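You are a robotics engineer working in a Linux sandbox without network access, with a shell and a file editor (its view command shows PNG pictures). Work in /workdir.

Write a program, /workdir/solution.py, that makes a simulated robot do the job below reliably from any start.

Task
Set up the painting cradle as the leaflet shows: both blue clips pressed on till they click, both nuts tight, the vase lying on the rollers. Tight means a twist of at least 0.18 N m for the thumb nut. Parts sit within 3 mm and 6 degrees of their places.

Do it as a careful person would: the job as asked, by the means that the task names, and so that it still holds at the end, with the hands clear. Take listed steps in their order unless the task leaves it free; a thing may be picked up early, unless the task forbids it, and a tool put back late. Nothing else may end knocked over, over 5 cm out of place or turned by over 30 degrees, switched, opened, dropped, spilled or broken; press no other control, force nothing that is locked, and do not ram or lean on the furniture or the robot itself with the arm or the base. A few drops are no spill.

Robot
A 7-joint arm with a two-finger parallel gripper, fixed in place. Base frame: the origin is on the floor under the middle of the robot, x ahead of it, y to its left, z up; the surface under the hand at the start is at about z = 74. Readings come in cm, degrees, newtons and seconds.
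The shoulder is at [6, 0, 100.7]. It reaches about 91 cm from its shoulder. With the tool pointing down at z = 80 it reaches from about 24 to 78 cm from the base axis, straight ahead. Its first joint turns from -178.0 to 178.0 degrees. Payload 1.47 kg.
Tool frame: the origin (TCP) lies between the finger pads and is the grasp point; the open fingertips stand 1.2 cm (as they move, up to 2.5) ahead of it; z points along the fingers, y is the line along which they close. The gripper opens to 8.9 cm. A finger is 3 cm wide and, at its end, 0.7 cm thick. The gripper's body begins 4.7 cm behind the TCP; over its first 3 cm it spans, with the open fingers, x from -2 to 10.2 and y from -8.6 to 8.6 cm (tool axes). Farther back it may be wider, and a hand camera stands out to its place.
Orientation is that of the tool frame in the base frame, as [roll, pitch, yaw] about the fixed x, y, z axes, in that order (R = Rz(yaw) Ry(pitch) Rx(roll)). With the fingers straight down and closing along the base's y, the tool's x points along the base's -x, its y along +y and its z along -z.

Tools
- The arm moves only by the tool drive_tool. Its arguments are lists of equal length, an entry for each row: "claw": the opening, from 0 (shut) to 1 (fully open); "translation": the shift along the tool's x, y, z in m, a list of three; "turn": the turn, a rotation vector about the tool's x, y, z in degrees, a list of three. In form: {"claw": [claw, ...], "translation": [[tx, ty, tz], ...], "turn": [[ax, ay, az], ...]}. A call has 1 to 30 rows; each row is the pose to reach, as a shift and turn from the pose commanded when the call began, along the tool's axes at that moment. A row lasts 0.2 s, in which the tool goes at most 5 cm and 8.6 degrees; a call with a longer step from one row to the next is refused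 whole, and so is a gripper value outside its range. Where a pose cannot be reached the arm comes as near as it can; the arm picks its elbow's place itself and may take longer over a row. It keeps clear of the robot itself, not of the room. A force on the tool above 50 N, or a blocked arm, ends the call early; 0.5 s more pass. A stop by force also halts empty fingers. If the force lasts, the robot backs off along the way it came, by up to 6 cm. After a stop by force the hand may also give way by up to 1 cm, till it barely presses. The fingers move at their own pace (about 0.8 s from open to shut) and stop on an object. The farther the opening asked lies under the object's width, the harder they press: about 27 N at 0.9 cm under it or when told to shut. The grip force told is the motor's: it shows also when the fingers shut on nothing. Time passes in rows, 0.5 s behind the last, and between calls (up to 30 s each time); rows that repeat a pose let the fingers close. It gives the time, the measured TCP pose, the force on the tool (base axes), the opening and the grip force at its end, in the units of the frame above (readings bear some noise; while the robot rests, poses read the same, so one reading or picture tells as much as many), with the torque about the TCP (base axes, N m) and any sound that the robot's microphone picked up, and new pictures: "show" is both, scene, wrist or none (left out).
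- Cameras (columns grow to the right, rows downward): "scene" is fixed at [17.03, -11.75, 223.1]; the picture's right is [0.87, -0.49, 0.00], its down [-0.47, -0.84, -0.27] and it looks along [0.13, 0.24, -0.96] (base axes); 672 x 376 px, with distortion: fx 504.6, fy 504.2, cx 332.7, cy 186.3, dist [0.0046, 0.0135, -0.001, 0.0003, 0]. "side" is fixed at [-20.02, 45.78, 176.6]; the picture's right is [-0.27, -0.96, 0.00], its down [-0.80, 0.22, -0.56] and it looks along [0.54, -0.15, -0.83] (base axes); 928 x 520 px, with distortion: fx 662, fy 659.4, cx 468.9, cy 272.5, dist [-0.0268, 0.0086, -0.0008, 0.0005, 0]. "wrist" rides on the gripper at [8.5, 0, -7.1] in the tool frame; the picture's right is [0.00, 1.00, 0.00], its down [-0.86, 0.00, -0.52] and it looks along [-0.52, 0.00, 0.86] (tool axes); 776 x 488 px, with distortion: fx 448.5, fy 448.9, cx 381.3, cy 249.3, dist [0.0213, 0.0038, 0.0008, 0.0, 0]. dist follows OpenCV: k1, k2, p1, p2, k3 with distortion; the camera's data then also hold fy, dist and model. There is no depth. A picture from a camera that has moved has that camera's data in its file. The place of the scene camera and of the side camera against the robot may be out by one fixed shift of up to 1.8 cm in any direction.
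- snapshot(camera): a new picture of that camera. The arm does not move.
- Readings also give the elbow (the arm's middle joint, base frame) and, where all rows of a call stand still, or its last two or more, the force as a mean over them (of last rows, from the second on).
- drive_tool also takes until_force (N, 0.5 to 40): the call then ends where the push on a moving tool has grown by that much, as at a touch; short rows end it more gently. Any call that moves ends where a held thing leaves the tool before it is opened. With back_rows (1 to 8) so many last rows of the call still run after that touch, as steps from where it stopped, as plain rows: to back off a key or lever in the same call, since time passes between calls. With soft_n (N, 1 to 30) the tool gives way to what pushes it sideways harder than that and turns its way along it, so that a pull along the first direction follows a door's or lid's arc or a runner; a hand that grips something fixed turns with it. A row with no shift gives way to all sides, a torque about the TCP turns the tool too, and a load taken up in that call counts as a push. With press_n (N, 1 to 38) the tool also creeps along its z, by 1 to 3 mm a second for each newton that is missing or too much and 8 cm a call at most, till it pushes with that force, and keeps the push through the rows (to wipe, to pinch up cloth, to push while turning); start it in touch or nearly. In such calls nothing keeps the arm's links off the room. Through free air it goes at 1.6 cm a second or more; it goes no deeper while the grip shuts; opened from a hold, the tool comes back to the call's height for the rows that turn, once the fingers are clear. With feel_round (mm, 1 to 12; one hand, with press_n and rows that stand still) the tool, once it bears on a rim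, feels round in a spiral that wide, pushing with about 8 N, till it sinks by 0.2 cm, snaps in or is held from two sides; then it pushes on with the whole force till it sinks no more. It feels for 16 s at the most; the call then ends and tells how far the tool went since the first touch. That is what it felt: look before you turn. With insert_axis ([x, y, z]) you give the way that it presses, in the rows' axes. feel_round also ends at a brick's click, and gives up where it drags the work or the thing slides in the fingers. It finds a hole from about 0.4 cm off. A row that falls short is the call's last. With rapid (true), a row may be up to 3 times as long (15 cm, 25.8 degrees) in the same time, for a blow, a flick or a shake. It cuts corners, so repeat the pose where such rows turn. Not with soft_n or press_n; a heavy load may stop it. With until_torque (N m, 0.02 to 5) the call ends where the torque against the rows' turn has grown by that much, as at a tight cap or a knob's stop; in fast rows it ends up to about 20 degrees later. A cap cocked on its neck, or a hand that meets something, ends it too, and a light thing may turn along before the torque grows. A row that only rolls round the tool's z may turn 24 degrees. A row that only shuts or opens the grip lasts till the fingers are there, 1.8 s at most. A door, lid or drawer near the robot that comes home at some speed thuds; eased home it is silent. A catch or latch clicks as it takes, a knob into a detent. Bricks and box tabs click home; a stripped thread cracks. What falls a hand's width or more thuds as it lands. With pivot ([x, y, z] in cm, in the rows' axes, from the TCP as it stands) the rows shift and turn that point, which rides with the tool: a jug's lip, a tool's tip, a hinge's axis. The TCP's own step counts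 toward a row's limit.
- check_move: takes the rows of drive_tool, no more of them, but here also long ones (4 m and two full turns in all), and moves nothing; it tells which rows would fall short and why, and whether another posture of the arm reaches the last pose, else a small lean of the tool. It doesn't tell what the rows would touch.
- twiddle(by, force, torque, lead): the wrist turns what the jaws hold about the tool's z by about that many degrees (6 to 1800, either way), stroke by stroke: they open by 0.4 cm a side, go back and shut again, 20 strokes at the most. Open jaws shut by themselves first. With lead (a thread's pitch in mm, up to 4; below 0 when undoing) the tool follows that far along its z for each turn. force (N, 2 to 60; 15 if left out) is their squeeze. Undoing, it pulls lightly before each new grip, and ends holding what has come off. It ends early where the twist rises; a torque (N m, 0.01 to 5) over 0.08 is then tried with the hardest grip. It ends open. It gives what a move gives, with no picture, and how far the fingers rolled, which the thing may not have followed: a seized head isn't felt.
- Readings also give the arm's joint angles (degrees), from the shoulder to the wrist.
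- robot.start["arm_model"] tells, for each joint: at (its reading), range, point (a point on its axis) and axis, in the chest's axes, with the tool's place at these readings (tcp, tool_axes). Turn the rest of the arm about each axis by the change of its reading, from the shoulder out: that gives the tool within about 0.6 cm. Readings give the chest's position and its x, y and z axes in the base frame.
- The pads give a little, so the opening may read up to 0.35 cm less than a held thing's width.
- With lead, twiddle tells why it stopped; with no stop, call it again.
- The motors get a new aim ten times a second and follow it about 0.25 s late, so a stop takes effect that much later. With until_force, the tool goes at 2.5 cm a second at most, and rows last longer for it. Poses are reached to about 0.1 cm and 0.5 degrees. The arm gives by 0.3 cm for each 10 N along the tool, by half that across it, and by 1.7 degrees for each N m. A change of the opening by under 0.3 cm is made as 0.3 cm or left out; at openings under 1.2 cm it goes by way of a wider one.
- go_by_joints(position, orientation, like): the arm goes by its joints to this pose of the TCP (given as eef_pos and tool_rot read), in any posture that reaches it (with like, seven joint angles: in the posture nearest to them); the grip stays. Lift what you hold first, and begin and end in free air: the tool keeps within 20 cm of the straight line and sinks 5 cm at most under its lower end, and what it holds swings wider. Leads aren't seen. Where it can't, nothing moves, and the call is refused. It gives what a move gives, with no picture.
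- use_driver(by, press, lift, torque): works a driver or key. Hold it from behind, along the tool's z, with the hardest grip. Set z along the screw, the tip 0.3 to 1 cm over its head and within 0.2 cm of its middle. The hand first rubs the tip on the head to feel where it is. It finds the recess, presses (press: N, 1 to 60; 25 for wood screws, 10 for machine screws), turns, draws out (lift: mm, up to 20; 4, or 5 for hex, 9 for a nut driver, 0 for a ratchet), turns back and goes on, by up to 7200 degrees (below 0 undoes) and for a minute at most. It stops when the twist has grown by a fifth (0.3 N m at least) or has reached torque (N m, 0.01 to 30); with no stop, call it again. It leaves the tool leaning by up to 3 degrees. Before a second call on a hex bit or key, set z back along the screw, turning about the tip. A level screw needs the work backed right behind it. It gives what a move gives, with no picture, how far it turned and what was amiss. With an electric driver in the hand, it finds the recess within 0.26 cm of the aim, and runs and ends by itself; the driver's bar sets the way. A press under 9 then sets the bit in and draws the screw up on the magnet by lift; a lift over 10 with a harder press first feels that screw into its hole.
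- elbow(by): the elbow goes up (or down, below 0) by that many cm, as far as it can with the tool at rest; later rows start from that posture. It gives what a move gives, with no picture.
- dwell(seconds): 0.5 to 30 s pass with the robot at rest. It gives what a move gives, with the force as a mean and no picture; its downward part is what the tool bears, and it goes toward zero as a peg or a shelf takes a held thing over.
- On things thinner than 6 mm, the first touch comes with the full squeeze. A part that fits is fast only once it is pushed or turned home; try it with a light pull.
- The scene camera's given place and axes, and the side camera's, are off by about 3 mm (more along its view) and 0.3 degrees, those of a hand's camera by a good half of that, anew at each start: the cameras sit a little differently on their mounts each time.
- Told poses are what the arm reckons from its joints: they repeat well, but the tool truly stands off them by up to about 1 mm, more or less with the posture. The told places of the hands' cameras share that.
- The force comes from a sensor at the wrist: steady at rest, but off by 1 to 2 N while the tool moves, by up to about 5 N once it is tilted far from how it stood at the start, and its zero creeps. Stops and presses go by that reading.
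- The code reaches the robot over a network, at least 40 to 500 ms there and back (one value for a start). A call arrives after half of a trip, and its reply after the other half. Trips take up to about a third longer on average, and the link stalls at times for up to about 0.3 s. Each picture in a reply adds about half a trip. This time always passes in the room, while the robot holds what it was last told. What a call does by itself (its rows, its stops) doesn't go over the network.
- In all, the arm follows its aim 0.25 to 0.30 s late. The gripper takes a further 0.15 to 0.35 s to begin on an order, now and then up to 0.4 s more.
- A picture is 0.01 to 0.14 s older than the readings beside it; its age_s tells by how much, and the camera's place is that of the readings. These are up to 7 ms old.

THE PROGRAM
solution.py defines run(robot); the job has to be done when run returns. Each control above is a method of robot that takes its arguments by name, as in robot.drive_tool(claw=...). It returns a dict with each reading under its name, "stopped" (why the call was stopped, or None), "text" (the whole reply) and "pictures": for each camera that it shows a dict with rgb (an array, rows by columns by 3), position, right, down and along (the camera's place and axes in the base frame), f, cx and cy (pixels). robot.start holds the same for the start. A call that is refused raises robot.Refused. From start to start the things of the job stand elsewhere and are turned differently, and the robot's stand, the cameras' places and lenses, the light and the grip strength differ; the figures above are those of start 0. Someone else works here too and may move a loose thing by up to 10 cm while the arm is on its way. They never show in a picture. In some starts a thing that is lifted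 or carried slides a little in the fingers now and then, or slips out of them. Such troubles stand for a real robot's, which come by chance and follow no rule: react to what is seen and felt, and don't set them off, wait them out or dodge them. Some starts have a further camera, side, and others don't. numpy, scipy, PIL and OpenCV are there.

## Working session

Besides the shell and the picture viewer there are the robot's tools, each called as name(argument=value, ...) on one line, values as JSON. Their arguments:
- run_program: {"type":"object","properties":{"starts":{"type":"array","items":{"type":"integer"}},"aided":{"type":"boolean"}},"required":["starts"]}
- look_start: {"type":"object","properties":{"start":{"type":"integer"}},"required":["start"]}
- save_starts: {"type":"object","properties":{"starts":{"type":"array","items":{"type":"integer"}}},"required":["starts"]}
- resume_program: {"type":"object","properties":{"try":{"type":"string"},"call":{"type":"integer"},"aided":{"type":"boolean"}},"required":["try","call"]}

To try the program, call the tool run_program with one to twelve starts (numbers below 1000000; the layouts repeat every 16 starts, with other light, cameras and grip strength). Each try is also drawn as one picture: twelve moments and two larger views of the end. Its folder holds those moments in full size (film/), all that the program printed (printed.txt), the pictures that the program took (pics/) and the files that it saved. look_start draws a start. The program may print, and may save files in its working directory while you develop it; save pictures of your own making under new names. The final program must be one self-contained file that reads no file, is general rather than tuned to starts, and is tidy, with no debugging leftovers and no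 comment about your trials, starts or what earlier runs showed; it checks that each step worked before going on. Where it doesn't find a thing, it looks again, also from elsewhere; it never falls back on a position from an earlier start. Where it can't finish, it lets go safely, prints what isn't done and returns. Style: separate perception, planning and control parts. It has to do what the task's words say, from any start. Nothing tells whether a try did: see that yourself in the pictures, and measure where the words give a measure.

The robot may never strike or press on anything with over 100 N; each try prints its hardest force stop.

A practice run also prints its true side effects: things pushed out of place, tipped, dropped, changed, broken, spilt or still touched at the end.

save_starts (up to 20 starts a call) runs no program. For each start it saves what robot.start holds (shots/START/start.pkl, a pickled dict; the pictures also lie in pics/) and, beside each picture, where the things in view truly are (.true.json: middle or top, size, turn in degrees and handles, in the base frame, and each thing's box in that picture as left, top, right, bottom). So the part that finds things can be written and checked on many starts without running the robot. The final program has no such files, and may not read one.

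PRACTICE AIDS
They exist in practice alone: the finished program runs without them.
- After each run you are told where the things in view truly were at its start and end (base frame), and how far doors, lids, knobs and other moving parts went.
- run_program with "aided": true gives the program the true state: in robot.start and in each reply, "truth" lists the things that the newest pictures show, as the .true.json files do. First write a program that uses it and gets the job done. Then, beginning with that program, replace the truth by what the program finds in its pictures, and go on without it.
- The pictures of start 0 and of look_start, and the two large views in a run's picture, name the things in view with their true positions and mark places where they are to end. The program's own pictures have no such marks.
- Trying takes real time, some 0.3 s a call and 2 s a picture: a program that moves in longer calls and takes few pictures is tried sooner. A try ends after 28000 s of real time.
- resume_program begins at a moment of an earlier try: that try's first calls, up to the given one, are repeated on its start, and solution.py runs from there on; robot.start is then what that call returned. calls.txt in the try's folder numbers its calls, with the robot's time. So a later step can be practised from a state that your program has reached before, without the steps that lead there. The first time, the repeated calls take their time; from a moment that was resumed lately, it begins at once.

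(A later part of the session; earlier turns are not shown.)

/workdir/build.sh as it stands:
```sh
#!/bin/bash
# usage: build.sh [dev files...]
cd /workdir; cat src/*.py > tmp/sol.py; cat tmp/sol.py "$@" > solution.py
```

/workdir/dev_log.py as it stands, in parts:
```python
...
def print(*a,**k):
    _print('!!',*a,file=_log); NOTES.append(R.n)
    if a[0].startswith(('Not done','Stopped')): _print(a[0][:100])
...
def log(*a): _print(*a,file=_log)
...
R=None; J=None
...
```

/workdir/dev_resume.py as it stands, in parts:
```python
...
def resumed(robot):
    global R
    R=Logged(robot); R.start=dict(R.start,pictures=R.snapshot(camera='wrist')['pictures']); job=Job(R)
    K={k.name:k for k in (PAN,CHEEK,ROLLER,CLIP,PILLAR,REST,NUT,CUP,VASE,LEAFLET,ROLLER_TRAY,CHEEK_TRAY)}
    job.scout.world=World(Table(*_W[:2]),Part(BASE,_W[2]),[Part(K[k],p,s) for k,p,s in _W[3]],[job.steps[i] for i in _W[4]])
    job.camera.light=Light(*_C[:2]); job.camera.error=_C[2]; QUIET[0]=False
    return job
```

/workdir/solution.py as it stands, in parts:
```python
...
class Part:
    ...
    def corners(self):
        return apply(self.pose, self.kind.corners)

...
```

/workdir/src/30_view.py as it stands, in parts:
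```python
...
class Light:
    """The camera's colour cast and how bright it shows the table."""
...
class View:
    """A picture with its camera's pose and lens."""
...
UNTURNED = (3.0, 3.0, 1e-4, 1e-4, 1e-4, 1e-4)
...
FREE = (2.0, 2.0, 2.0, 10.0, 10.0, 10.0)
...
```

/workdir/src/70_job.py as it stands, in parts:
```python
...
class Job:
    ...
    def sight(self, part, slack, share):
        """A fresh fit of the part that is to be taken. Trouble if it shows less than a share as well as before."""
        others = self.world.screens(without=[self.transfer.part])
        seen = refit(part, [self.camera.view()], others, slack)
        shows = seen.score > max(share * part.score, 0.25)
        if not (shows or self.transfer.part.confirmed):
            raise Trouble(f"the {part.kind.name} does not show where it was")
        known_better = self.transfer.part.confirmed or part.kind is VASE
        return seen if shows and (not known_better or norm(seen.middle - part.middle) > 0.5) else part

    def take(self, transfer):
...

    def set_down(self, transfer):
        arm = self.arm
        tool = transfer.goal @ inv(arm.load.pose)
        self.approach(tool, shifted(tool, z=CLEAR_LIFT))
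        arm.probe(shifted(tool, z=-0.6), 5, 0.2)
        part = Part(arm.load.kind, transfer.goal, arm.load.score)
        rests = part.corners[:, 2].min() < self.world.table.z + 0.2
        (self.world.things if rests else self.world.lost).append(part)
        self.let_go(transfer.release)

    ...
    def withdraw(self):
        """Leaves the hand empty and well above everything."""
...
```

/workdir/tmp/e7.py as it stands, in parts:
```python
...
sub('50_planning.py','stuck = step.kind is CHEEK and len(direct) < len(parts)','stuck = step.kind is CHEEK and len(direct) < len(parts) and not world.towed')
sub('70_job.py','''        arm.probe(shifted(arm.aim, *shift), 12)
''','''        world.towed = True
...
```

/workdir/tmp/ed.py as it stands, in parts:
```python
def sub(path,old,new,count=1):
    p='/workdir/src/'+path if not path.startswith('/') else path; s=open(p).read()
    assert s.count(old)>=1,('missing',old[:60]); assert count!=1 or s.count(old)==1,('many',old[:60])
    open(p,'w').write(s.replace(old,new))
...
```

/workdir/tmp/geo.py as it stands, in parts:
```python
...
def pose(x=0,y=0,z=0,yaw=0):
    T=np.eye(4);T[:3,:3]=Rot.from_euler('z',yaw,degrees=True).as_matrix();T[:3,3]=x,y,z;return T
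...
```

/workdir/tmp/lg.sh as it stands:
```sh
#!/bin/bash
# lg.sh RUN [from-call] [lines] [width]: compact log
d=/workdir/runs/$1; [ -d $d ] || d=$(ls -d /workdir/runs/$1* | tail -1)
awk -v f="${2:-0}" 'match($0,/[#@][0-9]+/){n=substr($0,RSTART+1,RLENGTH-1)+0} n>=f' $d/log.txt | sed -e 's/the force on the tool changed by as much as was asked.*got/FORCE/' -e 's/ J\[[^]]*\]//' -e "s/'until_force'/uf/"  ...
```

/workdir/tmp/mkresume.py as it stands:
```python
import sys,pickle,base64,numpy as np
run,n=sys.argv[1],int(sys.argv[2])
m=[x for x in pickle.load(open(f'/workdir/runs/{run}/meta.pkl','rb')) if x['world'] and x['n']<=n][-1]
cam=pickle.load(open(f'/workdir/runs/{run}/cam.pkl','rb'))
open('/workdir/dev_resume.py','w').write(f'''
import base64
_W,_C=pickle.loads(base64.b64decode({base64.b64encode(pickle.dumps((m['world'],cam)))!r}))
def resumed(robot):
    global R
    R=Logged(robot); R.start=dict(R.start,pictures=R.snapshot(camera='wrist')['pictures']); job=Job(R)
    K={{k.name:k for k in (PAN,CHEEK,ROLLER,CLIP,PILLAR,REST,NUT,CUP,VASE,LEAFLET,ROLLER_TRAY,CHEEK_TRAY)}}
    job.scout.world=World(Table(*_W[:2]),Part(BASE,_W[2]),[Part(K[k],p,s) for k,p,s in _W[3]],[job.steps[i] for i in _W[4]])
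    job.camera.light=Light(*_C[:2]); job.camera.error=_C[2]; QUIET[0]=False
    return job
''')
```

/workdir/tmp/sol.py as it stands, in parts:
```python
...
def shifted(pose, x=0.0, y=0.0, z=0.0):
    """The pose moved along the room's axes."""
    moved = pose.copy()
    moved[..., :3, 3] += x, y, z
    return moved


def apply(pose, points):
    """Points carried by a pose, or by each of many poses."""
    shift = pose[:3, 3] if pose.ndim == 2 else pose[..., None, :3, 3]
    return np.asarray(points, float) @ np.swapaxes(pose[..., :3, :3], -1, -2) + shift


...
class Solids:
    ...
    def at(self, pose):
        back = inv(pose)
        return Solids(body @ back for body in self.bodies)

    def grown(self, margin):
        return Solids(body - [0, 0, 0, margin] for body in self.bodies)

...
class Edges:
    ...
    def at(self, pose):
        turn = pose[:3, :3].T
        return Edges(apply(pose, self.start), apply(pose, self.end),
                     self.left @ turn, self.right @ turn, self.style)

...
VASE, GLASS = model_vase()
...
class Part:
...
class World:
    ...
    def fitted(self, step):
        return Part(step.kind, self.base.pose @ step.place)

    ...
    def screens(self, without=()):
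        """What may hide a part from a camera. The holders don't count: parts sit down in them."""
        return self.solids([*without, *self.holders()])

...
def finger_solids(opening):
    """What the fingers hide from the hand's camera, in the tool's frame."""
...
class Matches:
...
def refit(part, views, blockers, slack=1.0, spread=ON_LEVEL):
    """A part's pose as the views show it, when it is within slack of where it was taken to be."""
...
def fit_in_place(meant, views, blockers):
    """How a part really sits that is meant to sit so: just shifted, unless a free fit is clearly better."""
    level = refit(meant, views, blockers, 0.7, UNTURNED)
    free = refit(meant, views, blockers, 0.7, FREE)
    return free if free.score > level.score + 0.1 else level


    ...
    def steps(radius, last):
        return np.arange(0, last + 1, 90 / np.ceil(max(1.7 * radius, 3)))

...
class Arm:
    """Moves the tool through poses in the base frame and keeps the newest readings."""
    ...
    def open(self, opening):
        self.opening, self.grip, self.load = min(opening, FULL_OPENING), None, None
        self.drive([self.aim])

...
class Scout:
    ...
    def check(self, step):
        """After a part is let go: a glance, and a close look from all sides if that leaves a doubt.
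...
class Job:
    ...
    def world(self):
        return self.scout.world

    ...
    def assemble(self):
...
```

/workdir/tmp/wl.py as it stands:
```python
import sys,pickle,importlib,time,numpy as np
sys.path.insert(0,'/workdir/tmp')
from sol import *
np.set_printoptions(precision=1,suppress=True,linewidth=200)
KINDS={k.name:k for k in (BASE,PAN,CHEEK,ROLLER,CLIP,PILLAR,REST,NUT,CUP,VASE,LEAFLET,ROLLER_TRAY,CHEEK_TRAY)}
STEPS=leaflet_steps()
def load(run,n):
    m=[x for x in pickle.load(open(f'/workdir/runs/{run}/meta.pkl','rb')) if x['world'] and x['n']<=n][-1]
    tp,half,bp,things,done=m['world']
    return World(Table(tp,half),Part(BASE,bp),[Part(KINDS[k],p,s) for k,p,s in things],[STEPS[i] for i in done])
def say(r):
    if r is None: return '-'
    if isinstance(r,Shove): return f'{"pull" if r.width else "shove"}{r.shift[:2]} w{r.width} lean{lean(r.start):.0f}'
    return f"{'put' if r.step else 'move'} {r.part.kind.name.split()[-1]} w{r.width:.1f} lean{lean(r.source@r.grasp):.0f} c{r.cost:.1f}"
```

View /workdir/tmp/a.png

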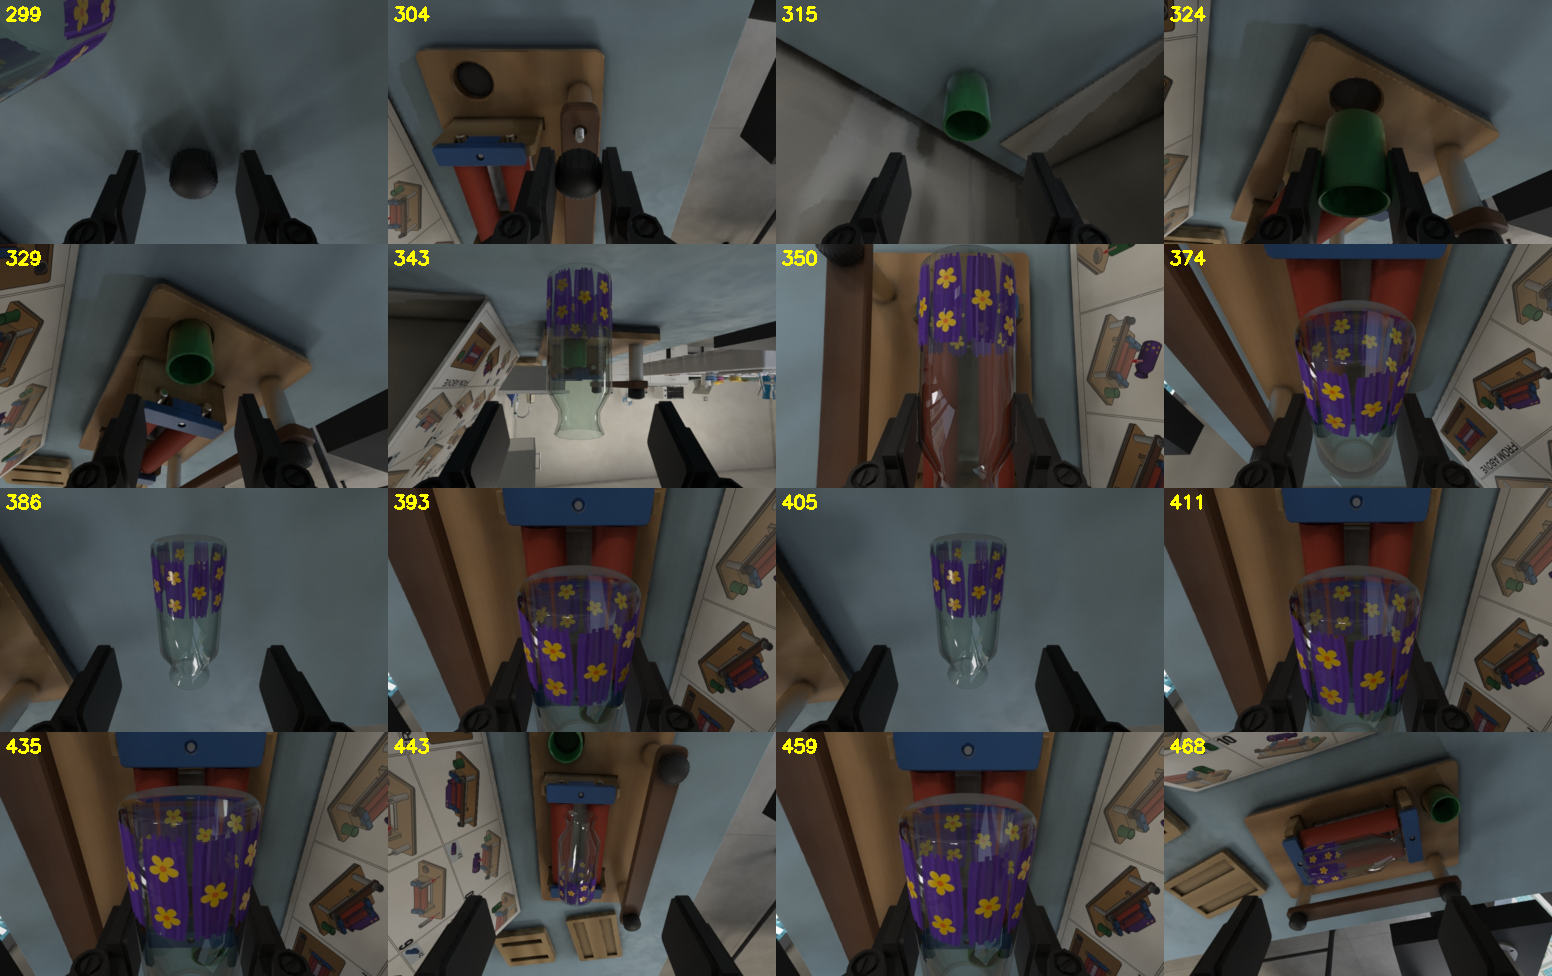

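```bash
cd /workdir; ./build.sh dev_log.py
```

```text
(no output)
```

run_program(starts=[514], aided=true)

```text
start 514: the program ran to its end; ended at 1088 s after 320 calls; force stops 0; side effects: none; picture: runs/049_start514/film.png
truly, at the start (base frame, cm): cradle base middle [47.0, 22.0, 79.0], turned -90.0 degrees; drip pan middle [45.4, -27.3, 74.9], turned 86.0 degrees; slotted cheek middle [59.5, 56.2, 78.0], turned -78.0 degrees; rubber roller middle [30.9, 42.1, 75.4], turned -67.0 degrees; rest pillar middle [37.1, -2.7, 76.9], turned -25.0 degrees; slotted cheek middle [60.7, 50.4, 78.0], turned -78.0 degrees; rubber roller middle [46.9, 50.3, 76.2], turned -76.0 degrees; rest pillar middle [47.6, 0.1, 76.9], turned -100.0 degrees; hand rest middle [30.4, 16.5, 74.6], turned -81.0 degrees; brush cup middle [77.2, -7.6, 76.4], turned -166.0 degrees; half painted vase middle [53.5, -5.3, 80.0], turned -86.0 degrees; keeper clip middle [50.0, 64.0, 74.9], turned 95.0 degrees; thumb nut middle [51.6, -13.5, 74.9], turned -114.0 degrees; keeper clip middle [54.4, 70.9, 74.9], turned 133.0 degrees; thumb nut middle [43.6, -7.7, 74.9], turned -162.0 degrees
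truly, at the end (base frame, cm): cradle base middle [47.0, 22.0, 79.0], turned -90.0 degrees; drip pan middle [49.2, 22.0, 75.9], turned 90.0 degrees; slotted cheek middle [49.3, 14.5, 78.2], turned 90.0 degrees; rubber roller middle [51.5, 22.1, 79.6], turned -90.0 degrees; rest pillar middle [40.8, 11.0, 78.9], turned -67.0 degrees; slotted cheek middle [49.3, 29.5, 78.2], turned -90.0 degrees; rubber roller middle [47.0, 22.0, 79.6], turned -90.0 degrees; rest pillar middle [40.9, 33.0, 78.9], turned -52.0 degrees; hand rest middle [40.8, 21.9, 82.4], turned -90.0 degrees; brush cup middle [51.1, 9.9, 77.4], turned -88.0 degrees; half painted vase middle [49.3, 22.1, 82.7], turned -1.0 degrees; keeper clip middle [49.3, 29.5, 80.7], turned -90.0 degrees; thumb nut middle [40.8, 33.0, 83.9], turned 52.0 degrees; keeper clip middle [49.3, 14.5, 80.7], turned 90.0 degrees; thumb nut middle [40.8, 11.0, 83.9], turned 101.0 degrees; leaflet middle [70.3, 21.0, 87.3], turned -89.0 degrees
notes [320]
```

```bash
cd /workdir; ./build.sh; cmp solution.py tmp/final_v2.py && echo restored; tmp/lg.sh 049_start514 300 200 170 | grep -v '^  #[0-9]* d[0-9]*  t' | grep -v "cradle base\|brush cup" | sed -e 's/half painted //' | head -60
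```

```text
restored
  #301 d6 {uf: 15} t1034 p[53.66,-6.05,84.31] r[-179.8,55.1,-77.7] F[0.0,1.1,0.0] w4.91 g16.5 
> put @301 vase cost3.3 lean55/35 open7.6/6.4
    @304 INHAND vase off[0.09 0.03 0.07] tilt90 
  #306 d15 {uf: 4} t1048 p[49.26,20.85,83.65] r[179.8,-34.9,90.2] F[0.1,0.5,1.3] w4.91 g15.8 stopped in row 15: FORCE
    @306 insert SHORT [0.06 0.05 0.08] True
> inspect @319  
    @319 fit_in_place vase s0.69 n254 d[ 0.06  0.12  0.    0.   -0.    0.  ] err[-0.03 -0.06  0.14] -0.0 tilt90
    @319 fit_in_place vase s0.67 n255 d[ 0.07  0.11  0.06 -0.54 -2.92  0.4 ] err[-0.02 -0.07  0.2 ] -0.0 tilt90
!! The cradle is set up.
cpu 41.400641148
```

```bash
cd /workdir; sed -n '296,326p' runs/048_start514/calls.txt | awk '{printf "%s:%s:%s ",$1,$2,substr($4,1,1)}'; python tmp/mkresume.py 049_start514 319; cat > dev_x.py <<'E'
def run(robot):
    job=resumed(robot); job.world.things=[t for t in job.world.things if t.kind is not VASE]; job.world.done=list(job.steps)
    log('TRUTH',[(t['centre'],t['yaw'],t['tilt']) for t in R.truth if 'vase' in t['name']])
    try:
        job.scout.check(job.steps[-1])
        log('TRUTH',[(t['centre'],t['yaw'],t['tilt']) for t in R.truth if 'vase' in t['name']])
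        job.assemble()
    except Exception: log(traceback.format_exc())
E
./build.sh dev_log.py dev_resume.py dev_x.py
```

```text
296:998.7:d 297:1003.7:d 298:1005.9:d 299:1008.4:d 300:1013.2:d 301:1017.5:d 302:1017.7:s 303:1019.0:d 304:1022.4:d 305:1023.7:d 306:1025.6:d 307:1030.4:d 308:1035.2:d 309:1035.4:s 310:1040.0:d 311:1040.2:s 312:1044.5:d 313:1044.7:s 314:1049.0:d 315:1049.1:s 316:1053.8:d 317:1054.0:s 318:1060.0:d 319:1060.2:s 320:1061.6:d 321:1066.3:d 322:1068.0:d 323:1070.7:d 324:1072.7:d 325:1072.9:s 326:1074.2:d 
```

resume_program(try="048_start514", call=307, aided=true)

```text
start 514: the program ran to its end; ended at 1169 s after 53 calls; force stops 0; side effects: none; picture: runs/050_start514/film.png
truly, at the start (base frame, cm): cradle base middle [47.0, 22.0, 79.0], turned -90.0 degrees; drip pan middle [45.4, -27.3, 74.9], turned 86.0 degrees; slotted cheek middle [59.5, 56.2, 78.0], turned -78.0 degrees; rubber roller middle [30.9, 42.1, 75.4], turned -67.0 degrees; rest pillar middle [37.1, -2.7, 76.9], turned -25.0 degrees; slotted cheek middle [60.7, 50.4, 78.0], turned -78.0 degrees; rubber roller middle [46.9, 50.3, 76.2], turned -76.0 degrees; rest pillar middle [47.6, 0.1, 76.9], turned -100.0 degrees; hand rest middle [30.4, 16.5, 74.6], turned -81.0 degrees; brush cup middle [77.2, -7.6, 76.4], turned -166.0 degrees; half painted vase middle [53.5, -5.3, 80.0], turned -86.0 degrees; keeper clip middle [50.0, 64.0, 74.9], turned 95.0 degrees; thumb nut middle [51.6, -13.5, 74.9], turned -114.0 degrees; keeper clip middle [54.4, 70.9, 74.9], turned 133.0 degrees; thumb nut middle [43.6, -7.7, 74.9], turned -162.0 degrees
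truly, at the end (base frame, cm): cradle base middle [47.0, 22.0, 79.0], turned -90.0 degrees; drip pan middle [49.2, 22.0, 75.9], turned 90.0 degrees; slotted cheek middle [49.3, 14.5, 78.2], turned 90.0 degrees; rubber roller middle [51.5, 22.1, 79.6], turned -90.0 degrees; rest pillar middle [40.8, 11.0, 78.9], turned -64.0 degrees; slotted cheek middle [49.3, 29.5, 78.2], turned -90.0 degrees; rubber roller middle [47.1, 22.0, 79.6], turned -90.0 degrees; rest pillar middle [40.9, 32.9, 78.9], turned -53.0 degrees; hand rest middle [40.8, 21.9, 82.4], turned -90.0 degrees; brush cup middle [51.1, 9.9, 77.4], turned -88.0 degrees; half painted vase middle [49.3, 22.0, 82.7], turned -1.0 degrees; keeper clip middle [49.3, 29.5, 80.7], turned -90.0 degrees; thumb nut middle [40.8, 33.0, 83.9], turned -65.0 degrees; keeper clip middle [49.3, 14.5, 80.7], turned 90.0 degrees; thumb nut middle [40.8, 11.0, 83.9], turned 104.0 degrees; leaflet middle [70.3, 21.0, 87.3], turned -89.0 degrees
```

```bash
cd /workdir; ./build.sh; tmp/lg.sh 050_start514 0 300 170 | grep -v '^  #[0-9]* d[0-9]*  t' | grep -v "cradle base\|brush cup" | sed -e 's/half painted //' | head -60
```

```text
TRUTH [([49.3, 23.7, 83.2], -32.0, 100)]
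> inspect @11  
    @11 fit_in_place vase s0.46 n251 d[-0.02  1.81  0.    0.   -0.    0.  ] err[-0.1   0.06 -0.36] -0.0 tilt100
    @11 fit_in_place vase s0.65 n284 d[ 0.05  1.74  0.5  10.58 -2.91 -0.07] err[-0.02 -0.02  0.14] -0.0 tilt100
TRUTH [([49.3, 23.7, 83.2], -32.0, 100)]
> take @11 vase cost1.0 lean6/6 open7.6/6.4
    @13 sight vase s0.75 n92 d[-0.01 -0.36  0.    0.   -0.   -0.29] err[-0.04 -0.37  0.14] -0.0 tilt100
  #15 d21 {uf: 8} t1068 p[49.24,23.9,84.16] r[177.1,-5.0,90.0] F[0.2,0.4,0.6] w7.6 g0.1 
  #17 d6 {uf: 15} t1072 p[49.29,23.86,87.19] r[176.9,-5.0,89.9] F[0.2,0.6,0.7] w4.56 g0.0 stopped in row 6: the held thing left the tool; the commanded pose is now the me
!! vase: the part has left the fingers
> search @19 vase vase
> look_for @19 vase [49.3 23.7 86.4] vase
    @30 NEWPLACE roller holder [44.2, 49.6, 74.7] yaw-76.0 tilt0
    @30 review 0s ['vase']
    @30 find_fallen 13s FOUND vase [49.28 23.57 83.28] mytilt100 s0.69  err[-0.02 -0.03  0.08] 0.0 tilt100
> take @30 vase cost0.9 lean5/5 open7.6/6.4
    @32 sight vase s0.70 n94 d[ 0.01 -0.37  0.    0.   -0.    0.04] err[-0.01 -0.4   0.08] -0.0 tilt100
  #34 d20 {uf: 8} t1126 p[49.19,23.74,84.14] r[178.2,-5.2,89.6] F[0.0,0.4,0.6] w7.57 g0.0 
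  #36 d7 {uf: 15} t1130 p[49.21,23.78,87.14] r[178.2,-5.2,89.7] F[0.0,0.7,-0.5] w4.84 g16.3 
> put @36 vase cost0.9 lean5/5 open7.6/6.4
    @38 INHAND vase off[-0.05 -0.01  0.09] tilt90 
  #40 d15 {uf: 4} t1137 p[49.3,22.24,83.66] r[-180.0,5.0,90.1] F[0.3,0.6,0.9] w4.84 g16.5 stopped in row 15: FORCE
    @40 insert SHORT [ 0.08 -0.02  0.01] True
> inspect @53  
    @53 fit_in_place vase s0.67 n253 d[ 0.05  0.02 -0.    0.   -0.    0.  ] err[-0.03 -0.05  0.14] -0.0 tilt90
    @53 fit_in_place vase s0.68 n252 d[ 0.04  0.02 -0.02  0.18 -9.97 -0.01] err[-0.04 -0.06  0.12] 0.0 tilt90
```

```bash
cd /workdir; cat > dev_x.py <<'E'
def run(robot):
    a=Arm(robot); r=robot.snapshot(camera='wrist')
    for t in r.get('truth') or []:
        if 'vase' in t['name']: log('TRUTH',t['centre'],t['yaw'],t['tilt'],'tool',a.pose[:3,3],robot.start['tool_rot'],'in tool',apply(inv(a.pose),np.array(t['centre'])),a.width)
E
./build.sh dev_log.py dev_x.py; grep -n -A14 "def model_vase" src/20_models.py
```

```text
149:def model_vase():
150-    """The painted band round its foot, which shows well, and the clear glass, which shows faintly."""
151-    paint = lathe([(VASE_RADIUS, 0.55), (VASE_RADIUS, 4.0)])
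152-    profile = [(VASE_RADIUS, 0), (VASE_RADIUS, 8.4), (1.45, 10.6), (2.0, 12.1)]
153-    bodies = [drum(profile[:3]), drum(profile[2:])]
154-    vase = Kind("vase", "purple", paint, bodies, [Hold((0, 0, 5.8), 2 * VASE_RADIUS)], 2, circle(1.3, 2.2),
155-                (AS_LAID_OUT, ON_END))
156-    return vase, Kind("vase's glass", "any", lathe(profile), bodies, axis=2)
157-
158-
159-def model_leaflet():
160-    """Origin under the middle of the front edge; the sheet leans back along y."""
161-    sheet = loft([oblong(21, 14.85, z, 0, 0, 14.85) for z in (-0.2, 0)]).at(frame(z=0.1, roll=63))
162-    wedge = [(x, y, z) for x in (-21, 21) for y, z in ((0, 0), (13.5, 26.6), (14.2, 26.3), (19.3, 0))]
163-    return Kind("leaflet", "paper", sheet, [np.array(wedge, float)], patch=oblong(21, 1.5, 0, 0, 0, 1.5))
```

resume_program(try="048_start514", call=324, aided=true)

```text
start 514: the program ran to its end; ended at 1073 s after 1 calls; force stops 0; side effects: cr vase is still touched; picture: runs/051_start514/film.png
truly, at the start (base frame, cm): cradle base middle [47.0, 22.0, 79.0], turned -90.0 degrees; drip pan middle [45.4, -27.3, 74.9], turned 86.0 degrees; slotted cheek middle [59.5, 56.2, 78.0], turned -78.0 degrees; rubber roller middle [30.9, 42.1, 75.4], turned -67.0 degrees; rest pillar middle [37.1, -2.7, 76.9], turned -25.0 degrees; slotted cheek middle [60.7, 50.4, 78.0], turned -78.0 degrees; rubber roller middle [46.9, 50.3, 76.2], turned -76.0 degrees; rest pillar middle [47.6, 0.1, 76.9], turned -100.0 degrees; hand rest middle [30.4, 16.5, 74.6], turned -81.0 degrees; brush cup middle [77.2, -7.6, 76.4], turned -166.0 degrees; half painted vase middle [53.5, -5.3, 80.0], turned -86.0 degrees; keeper clip middle [50.0, 64.0, 74.9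], turned 95.0 degrees; thumb nut middle [51.6, -13.5, 74.9], turned -114.0 degrees; keeper clip middle [54.4, 70.9, 74.9], turned 133.0 degrees; thumb nut middle [43.6, -7.7, 74.9], turned -162.0 degrees
truly, at the end (base frame, cm): cradle base middle [47.0, 22.0, 79.0], turned -90.0 degrees; drip pan middle [49.2, 22.0, 75.9], turned 90.0 degrees; slotted cheek middle [49.3, 14.5, 78.2], turned 90.0 degrees; rubber roller middle [51.5, 22.1, 79.6], turned -90.0 degrees; rest pillar middle [40.8, 11.0, 78.9], turned -64.0 degrees; slotted cheek middle [49.3, 29.5, 78.2], turned -90.0 degrees; rubber roller middle [47.1, 22.0, 79.6], turned -90.0 degrees; rest pillar middle [40.9, 32.9, 78.9], turned -53.0 degrees; hand rest middle [40.8, 21.9, 82.4], turned -90.0 degrees; brush cup middle [51.1, 9.9, 77.4], turned -88.0 degrees; half painted vase middle [49.3, 21.4, 85.8], turned 25.0 degrees; keeper clip middle [49.3, 29.5, 80.7], turned -90.0 degrees; thumb nut middle [40.8, 33.0, 83.9], turned -65.0 degrees; keeper clip middle [49.3, 14.5, 80.7], turned 90.0 degrees; thumb nut middle [40.8, 11.0, 83.9], turned 104.0 degrees; leaflet middle [70.3, 21.0, 87.3], turned -89.0 degrees
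```

resume_program(try="048_start514", call=342, aided=true)

```text
start 514: the program ran to its end; ended at 1113 s after 1 calls; force stops 0; side effects: cr vase is still touched; picture: runs/052_start514/film.png
truly, at the start (base frame, cm): cradle base middle [47.0, 22.0, 79.0], turned -90.0 degrees; drip pan middle [45.4, -27.3, 74.9], turned 86.0 degrees; slotted cheek middle [59.5, 56.2, 78.0], turned -78.0 degrees; rubber roller middle [30.9, 42.1, 75.4], turned -67.0 degrees; rest pillar middle [37.1, -2.7, 76.9], turned -25.0 degrees; slotted cheek middle [60.7, 50.4, 78.0], turned -78.0 degrees; rubber roller middle [46.9, 50.3, 76.2], turned -76.0 degrees; rest pillar middle [47.6, 0.1, 76.9], turned -100.0 degrees; hand rest middle [30.4, 16.5, 74.6], turned -81.0 degrees; brush cup middle [77.2, -7.6, 76.4], turned -166.0 degrees; half painted vase middle [53.5, -5.3, 80.0], turned -86.0 degrees; keeper clip middle [50.0, 64.0, 74.9], turned 95.0 degrees; thumb nut middle [51.6, -13.5, 74.9], turned -114.0 degrees; keeper clip middle [54.4, 70.9, 74.9], turned 133.0 degrees; thumb nut middle [43.6, -7.7, 74.9], turned -162.0 degrees
truly, at the end (base frame, cm): cradle base middle [47.0, 22.0, 79.0], turned -90.0 degrees; drip pan middle [49.2, 22.0, 75.9], turned 90.0 degrees; slotted cheek middle [49.3, 14.5, 78.2], turned 90.0 degrees; rubber roller middle [51.5, 22.1, 79.6], turned -90.0 degrees; rest pillar middle [40.8, 11.0, 78.9], turned -64.0 degrees; slotted cheek middle [49.3, 29.5, 78.2], turned -90.0 degrees; rubber roller middle [47.1, 22.0, 79.6], turned -90.0 degrees; rest pillar middle [40.9, 32.9, 78.9], turned -53.0 degrees; hand rest middle [40.8, 21.9, 82.4], turned -90.0 degrees; brush cup middle [51.1, 9.9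, 77.4], turned -88.0 degrees; half painted vase middle [49.2, 21.6, 86.4], turned 0.0 degrees; keeper clip middle [49.3, 29.5, 80.7], turned -90.0 degrees; thumb nut middle [40.8, 33.0, 83.9], turned -65.0 degrees; keeper clip middle [49.3, 14.5, 80.7], turned 90.0 degrees; thumb nut middle [40.8, 11.0, 83.9], turned 104.0 degrees; leaflet middle [70.3, 21.0, 87.3], turned -89.0 degrees
```

resume_program(try="048_start514", call=383, aided=true)

```text
start 514: the program ran to its end; ended at 1210 s after 1 calls; force stops 0; side effects: cr vase is still touched; picture: runs/053_start514/film.png
truly, at the start (base frame, cm): cradle base middle [47.0, 22.0, 79.0], turned -90.0 degrees; drip pan middle [45.4, -27.3, 74.9], turned 86.0 degrees; slotted cheek middle [59.5, 56.2, 78.0], turned -78.0 degrees; rubber roller middle [30.9, 42.1, 75.4], turned -67.0 degrees; rest pillar middle [37.1, -2.7, 76.9], turned -25.0 degrees; slotted cheek middle [60.7, 50.4, 78.0], turned -78.0 degrees; rubber roller middle [46.9, 50.3, 76.2], turned -76.0 degrees; rest pillar middle [47.6, 0.1, 76.9], turned -100.0 degrees; hand rest middle [30.4, 16.5, 74.6], turned -81.0 degrees; brush cup middle [77.2, -7.6, 76.4], turned -166.0 degrees; half painted vase middle [53.5, -5.3, 80.0], turned -86.0 degrees; keeper clip middle [50.0, 64.0, 74.9], turned 95.0 degrees; thumb nut middle [51.6, -13.5, 74.9], turned -114.0 degrees; keeper clip middle [54.4, 70.9, 74.9], turned 133.0 degrees; thumb nut middle [43.6, -7.7, 74.9], turned -162.0 degrees
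truly, at the end (base frame, cm): cradle base middle [47.0, 22.0, 79.0], turned -90.0 degrees; drip pan middle [49.2, 22.0, 75.9], turned 90.0 degrees; slotted cheek middle [49.2, 14.5, 78.2], turned 90.0 degrees; rubber roller middle [51.4, 22.1, 79.6], turned -90.0 degrees; rest pillar middle [40.8, 11.0, 78.9], turned -64.0 degrees; slotted cheek middle [49.3, 29.5, 78.2], turned -90.0 degrees; rubber roller middle [47.1, 22.0, 79.6], turned -90.0 degrees; rest pillar middle [40.9, 32.9, 78.9], turned -53.0 degrees; hand rest middle [40.8, 21.9, 82.4], turned -90.0 degrees; brush cup middle [51.1, 9.9, 77.4], turned -88.0 degrees; half painted vase middle [49.1, 22.9, 85.8], turned -1.0 degrees; keeper clip middle [49.3, 29.5, 80.7], turned -90.0 degrees; thumb nut middle [40.8, 33.0, 83.9], turned -65.0 degrees; keeper clip middle [49.2, 14.5, 80.7], turned 90.0 degrees; thumb nut middle [40.8, 11.0, 83.9], turned 104.0 degrees; leaflet middle [70.3, 21.0, 87.3], turned -89.0 degrees
```

```bash
cd /workdir; ./build.sh; cat runs/05[1-3]_start514/log.txt
```

```text
TRUTH [49.3, 21.3, 85.8] 25.0 80 tool [49.23 22.38 87.41] [179.9, 17.5, 89.8] in tool [-0.55  0.07  1.86] 4.91
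TRUTH [49.2, 21.6, 86.4] 0.0 90 tool [49.19 22.23 86.79] [-179.9, 0.1, 90.0] in tool [-0.63  0.01  0.39] 4.95
TRUTH [49.1, 22.9, 85.8] -1.0 90 tool [49.11 22.12 86.21] [179.9, 0.1, 89.8] in tool [ 0.78 -0.01  0.41] 4.84
```

```bash
cd /workdir/tmp; export OMP_NUM_THREADS=1 OPENBLAS_NUM_THREADS=1; cat > t60.py <<'E'
from wl import *
import json
from PIL import Image
np.set_printoptions(precision=2)
c,l,e,mount=pickle.load(open('/workdir/runs/049_start514/cam.pkl','rb')); L=Light(c,l)
def view(n,width=8.9):
    d=json.load(open(f'/workdir/runs/048_start514/pics/{n}_wrist.json')); d['rgb']=np.array(Image.open(f'/workdir/runs/048_start514/pics/{n}_wrist.png').convert('RGB'))
    tool=View(d,L).told@inv(mount)
    return View(d,L,e,finger_solids(width).grown(0.15).at(tool)),tool
w=load('049_start514',319); w.things=[t for t in w.things if t.kind is not VASE]; w.done=STEPS[:-1]
meant=w.fitted(STEPS[-1]); B=w.screens()
def show(tag,p): print(tag,p.middle,'tilt %.1f'%np.degrees(np.arccos(p.pose[2,2])),'s%.2f'%p.score,p.shown)
for ring,hover,hand in (((357,359,362,364,366),368,374),((419,421,423,425,427),429,435),((443,445,447,449,451),453,459)):
    p=fit_in_place(meant,[view(n)[0] for n in ring],B); show('ring',p)
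    v,tool=view(hover,7.6); show(' hover',refit(p,[v],B,0.6))
    v,tool=view(hand,4.9); start=Part(VASE,shifted(meant.pose,z=3.0))
    for slack in (0.6,1.0):
        q=refit(refit(start,[v],B,slack,FREE),[v],B,0.3,FREE); show('  hand',q)
E
python t60.py; grep -n -A16 "^def fit_in_place" ../src/*.py | cut -d- -f3- ; grep -n "^FREE\|^ANY_HEIGHT\|^SQUARED\|^STEADY\|FREE, " ../src/30_view.py
```

```text
ring [49.22 23.63 82.84] tilt 90.0 s0.45 253
 hover [49.18 23.54 82.84] tilt 90.0 s0.54 91
  hand [49.22 21.03 85.15] tilt 82.4 s0.79 124
  hand [49.22 21.03 85.15] tilt 82.4 s0.79 122
ring [49.34 21.27 82.84] tilt 90.0 s0.57 253
 hover [49.19 20.74 82.84] tilt 90.0 s0.83 92
  hand [49.22 23.34 87.06] tilt 86.3 s0.45 175
  hand [49.22 23.34 87.05] tilt 86.4 s0.46 175
ring [49.26 22.4  82.84] tilt 90.0 s0.65 254
 hover [49.23 22.04 82.84] tilt 90.0 s0.74 92
  hand [49.16 23.   86.79] tilt 90.2 s0.45 166
  hand [49.14 23.03 86.79] tilt 88.7 s0.45 166
../src/40_scene.py:128:def fit_in_place(meant, views, blockers):
    """How a part really sits that is meant to sit so: just shifted, unless a free fit is clearly better."""
    level = refit(meant, views, blockers, 0.7, UNTURNED)
    free = refit(meant, views, blockers, 0.7, FREE)
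    return free if free.score > level.score + 0.1 else level


def overlaps(part, others):
    """Whether the part's middle lies over the ground that another one stands on."""
    for other in others:
        outline = cv2.convexHull(other.corners[:, :2].astype(np.float32))
        if cv2.pointPolygonTest(outline, part.middle[:2].tolist(), True) > -0.6:
            return True
    return False


def guesses(kind, count, views, world):
208:SQUARED = (0.3, 0.3, 1e-4, 1e-4, 1e-4, 1e-4)
209:STEADY = (0.05, 0.05, 1e-4, 1e-4, 1e-4, 0.3)
210:ANY_HEIGHT = (3.0, 3.0, 3.0, 1e-4, 1e-4, 20.0)
211:FREE = (2.0, 2.0, 2.0, 10.0, 10.0, 10.0)
```

```bash
cd /workdir/tmp; export OMP_NUM_THREADS=1 OPENBLAS_NUM_THREADS=1; sed -i '/^for ring/,$d' t60.py; cat >> t60.py <<'E'
for ring in ((357,359,362,364,366),(419,421,423,425,427),(443,445,447,449,451),(466,468,471,473,475)):
    V=[view(n)[0] for n in ring]
    level=refit(meant,V,B,0.7,UNTURNED); show('level',level); show(' free from meant',refit(meant,V,B,0.7,FREE))
    f=refit(level,V,B,0.7,FREE); show(' free from level',f); show(' again',refit(f,V,B,0.3,FREE))
E
python t60.py; grep -n -A9 "def sits_as" ../src/*.py | cut -d- -f3-; grep -n -A22 "^def refit" ../src/30_view.py | cut -d- -f2-
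```

```text
level [49.22 23.63 82.84] tilt 90.0 s0.45 253
 free from meant [49.3  24.24 82.77] tilt 110.9 s0.50 280
 free from level [49.3  23.63 83.37] tilt 99.9 s0.67 286
 again [49.3  23.63 83.37] tilt 99.9 s0.67 287
level [49.34 21.27 82.84] tilt 90.0 s0.57 253
 free from meant [49.33 21.19 83.19] tilt 87.7 s0.65 251
 free from level [49.34 21.15 83.26] tilt 86.6 s0.61 255
 again [49.33 21.18 83.26] tilt 86.6 s0.62 253
level [49.26 22.4  82.84] tilt 90.0 s0.65 254
 free from meant [49.27 22.4  82.9 ] tilt 90.0 s0.65 255
 free from level [49.27 22.41 82.92] tilt 90.3 s0.65 253
 again [49.27 22.39 82.9 ] tilt 90.2 s0.68 255
level [49.28 21.93 82.84] tilt 90.0 s0.65 254
 free from meant [49.29 21.92 82.88] tilt 89.7 s0.68 253
 free from level [49.29 21.92 82.88] tilt 89.6 s0.67 255
 again [49.28 21.95 82.85] tilt 90.2 s0.66 254
../src/20_models.py:225:    def sits_as(self, meant):
        slack = 0.2 if self.kind in (ROLLER, VASE) else 0.35       # the others are held by their guides
        return norm(self.middle - meant.middle) < slack and self.miss(meant) < 0.5 and self.tilt_from(meant.pose) < 10


@dataclass(eq=False)
class Step:
    """One part's place on the base, as the leaflet shows it."""
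    kind: Kind
    place: np.ndarray
```

```bash
cd /workdir/tmp; cp -r ../src src_v2; python - <<'E'
from ed import *
sub('40_scene.py','''    free = refit(meant, views, blockers, 0.7, FREE)
''','''    free = max((refit(start, views, blockers, 0.7, FREE) for start in (meant, level)), key=lambda part: part.score)
''')
sub('70_job.py','''        known_better = self.transfer.part.confirmed or part.kind is VASE
        return seen if shows and (not known_better or norm(seen.middle - part.middle) > 0.5) else part
''','''        doubt = 1.0 if part.kind is VASE else 0.5 * self.transfer.part.confirmed     # several views tell more than one
        return seen if shows and norm(seen.middle - part.middle) >= doubt else part
''')
sub('70_job.py','''    def set_down(self, transfer):
        arm = self.arm
''','''    def set_down(self, transfer):
        """Puts the load on the table. What is let fall, and the vase, which rolls, have to be looked for anew."""
        arm = self.arm
''')
sub('70_job.py','''        rests = part.corners[:, 2].min() < self.world.table.z + 0.2
''','''        rests = part.corners[:, 2].min() < self.world.table.z + 0.2 and part.kind is not VASE
''')
E
cd ..; ./build.sh; awk 'length>120' solution.py; grep -l "set_down @[0-9]* \(half painted \)\?vase" runs/04[1-7]*/log.txt; grep -h "set_down @" runs/04[1-7]*/log.txt | awk '{print $4,$5}' | sort | uniq -c
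cat > dev_x.py <<'E'
def run(robot):
    job=resumed(robot); job.world.things=[t for t in job.world.things if t.kind is not VASE]; job.world.done=list(job.steps)
    try:
        job.scout.check(job.steps[-1])
        put=Job.insert; once=[2]
        def failing(s,step,seat):
            if once[0]: once[0]-=1; return False
            return put(s,step,seat)
        Job.insert=failing
        job.assemble(); job.withdraw()
    except Exception: log(traceback.format_exc())
E
./build.sh dev_log.py dev_resume.py dev_x.py
```

```text
      1 Slipped: the
      7 keeper clip
      5 slotted cheek
     10 thumb nut
```

resume_program(try="048_start514", call=366, aided=true)

```text
start 514: the program ran to its end; ended at 1335 s after 61 calls; force stops 0; side effects: none; picture: runs/054_start514/film.png
truly, at the start (base frame, cm): cradle base middle [47.0, 22.0, 79.0], turned -90.0 degrees; drip pan middle [45.4, -27.3, 74.9], turned 86.0 degrees; slotted cheek middle [59.5, 56.2, 78.0], turned -78.0 degrees; rubber roller middle [30.9, 42.1, 75.4], turned -67.0 degrees; rest pillar middle [37.1, -2.7, 76.9], turned -25.0 degrees; slotted cheek middle [60.7, 50.4, 78.0], turned -78.0 degrees; rubber roller middle [46.9, 50.3, 76.2], turned -76.0 degrees; rest pillar middle [47.6, 0.1, 76.9], turned -100.0 degrees; hand rest middle [30.4, 16.5, 74.6], turned -81.0 degrees; brush cup middle [77.2, -7.6, 76.4], turned -166.0 degrees; half painted vase middle [53.5, -5.3, 80.0], turned -86.0 degrees; keeper clip middle [50.0, 64.0, 74.9], turned 95.0 degrees; thumb nut middle [51.6, -13.5, 74.9], turned -114.0 degrees; keeper clip middle [54.4, 70.9, 74.9], turned 133.0 degrees; thumb nut middle [43.6, -7.7, 74.9], turned -162.0 degrees
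truly, at the end (base frame, cm): cradle base middle [47.0, 22.0, 79.0], turned -90.0 degrees; drip pan middle [49.2, 22.0, 75.9], turned 90.0 degrees; slotted cheek middle [49.3, 14.5, 78.2], turned 90.0 degrees; rubber roller middle [51.5, 22.1, 79.6], turned -90.0 degrees; rest pillar middle [40.8, 11.0, 78.9], turned -64.0 degrees; slotted cheek middle [49.3, 29.5, 78.2], turned -90.0 degrees; rubber roller middle [47.1, 22.0, 79.6], turned -90.0 degrees; rest pillar middle [40.9, 32.9, 78.9], turned -53.0 degrees; hand rest middle [40.8, 21.9, 82.4], turned -90.0 degrees; brush cup middle [51.1, 9.9, 77.4], turned -88.0 degrees; half painted vase middle [49.3, 22.0, 82.7], turned -1.0 degrees; keeper clip middle [49.3, 29.5, 80.7], turned -90.0 degrees; thumb nut middle [40.8, 33.0, 83.9], turned -65.0 degrees; keeper clip middle [49.3, 14.5, 80.7], turned 90.0 degrees; thumb nut middle [40.8, 11.0, 83.9], turned 104.0 degrees; leaflet middle [70.3, 21.0, 87.3], turned -89.0 degrees
```

```bash
cd /workdir; ./build.sh; tmp/lg.sh 054_start514 0 300 150 | grep -v '^  #[0-9]* d[0-9]* ' | grep -v "cradle base\|brush cup\|NEWPLACE" | sed -e 's/half painted //' | head -40
```

```text
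> inspect @11  
    @11 fit_in_place vase s0.71 n253 d[ 0.08 -0.25 -0.    0.   -0.   -0.  ] err[-0.    0.    0.14] -0.0 tilt90
    @11 <genexpr> vase s0.68 n255 d[ 0.06 -0.17 -0.05  1.36 -1.34 -0.06] err[-0.02  0.08  0.09] 0.0 tilt90
    @11 <genexpr> vase s0.66 n253 d[-0.01  0.07 -0.04  0.99 -1.05 -0.09] err[-0.01  0.07  0.1 ] 0.0 tilt90
> take @11 vase cost0.7 lean0/0 open7.6/6.4
    @13 sight vase s0.66 n92 d[-0.01 -0.31  0.   -0.   -0.   -0.58] err[-0.02 -0.31  0.14] -0.0 tilt90
> put @17 vase cost0.7 lean0/0 open7.6/6.4
    @19 INHAND vase off[0.05 0.04 0.14] tilt90 
! put @21 Trouble: the vase does not go into its place
!! vase: the vase does not go into its place
> set_down @21 vase cost0.7 lean0/0 open7.6/6.4
> search @25 vase vase
> look_for @25 vase [47.5 -6.5 76.6] vase
    @36 review 0s ['vase']
    @36 find_fallen 14s FOUND vase [47.41 -6.49 76.62] mytilt90 s0.75 confirmed err[-0.09  0.01  0.22] 0.0 tilt90
> take @36 vase cost0.7 lean0/0 open7.6/6.4
    @39 sight vase s0.83 n92 d[-0.29  0.06 -0.   -0.   -0.    0.2 ] err[-0.38  0.07  0.22] 0.0 tilt90
> put @43 vase cost0.7 lean0/0 open7.6/6.4
    @45 INHAND vase off[ 0.07 -0.    0.24] tilt90 
    @47 insert SHORT [ 0.09 -0.03  0.11] True
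> inspect @60  
    @60 fit_in_place vase s0.65 n253 d[0.06 0.04 0.   0.   0.   0.  ] err[-0.03 -0.03  0.14] -0.0 tilt90
    @60 <genexpr> vase s0.66 n253 d[ 0.06  0.04 -0.01  0.47  7.29 -0.24] err[-0.03 -0.03  0.13] -0.0 tilt90
    @60 <genexpr> vase s0.65 n253 d[ 0.02 -0.    0.05  0.    9.21  0.02] err[-0.01 -0.03  0.19] 0.0 tilt90
```

```bash
cd /workdir; ./build.sh; cp solution.py tmp/final_v3.py; awk 'length>120' solution.py; grep -c "Logged\|pickle" solution.py; diff tmp/final_v2.py solution.py | grep -c '^>'
```

```text
0
5
```

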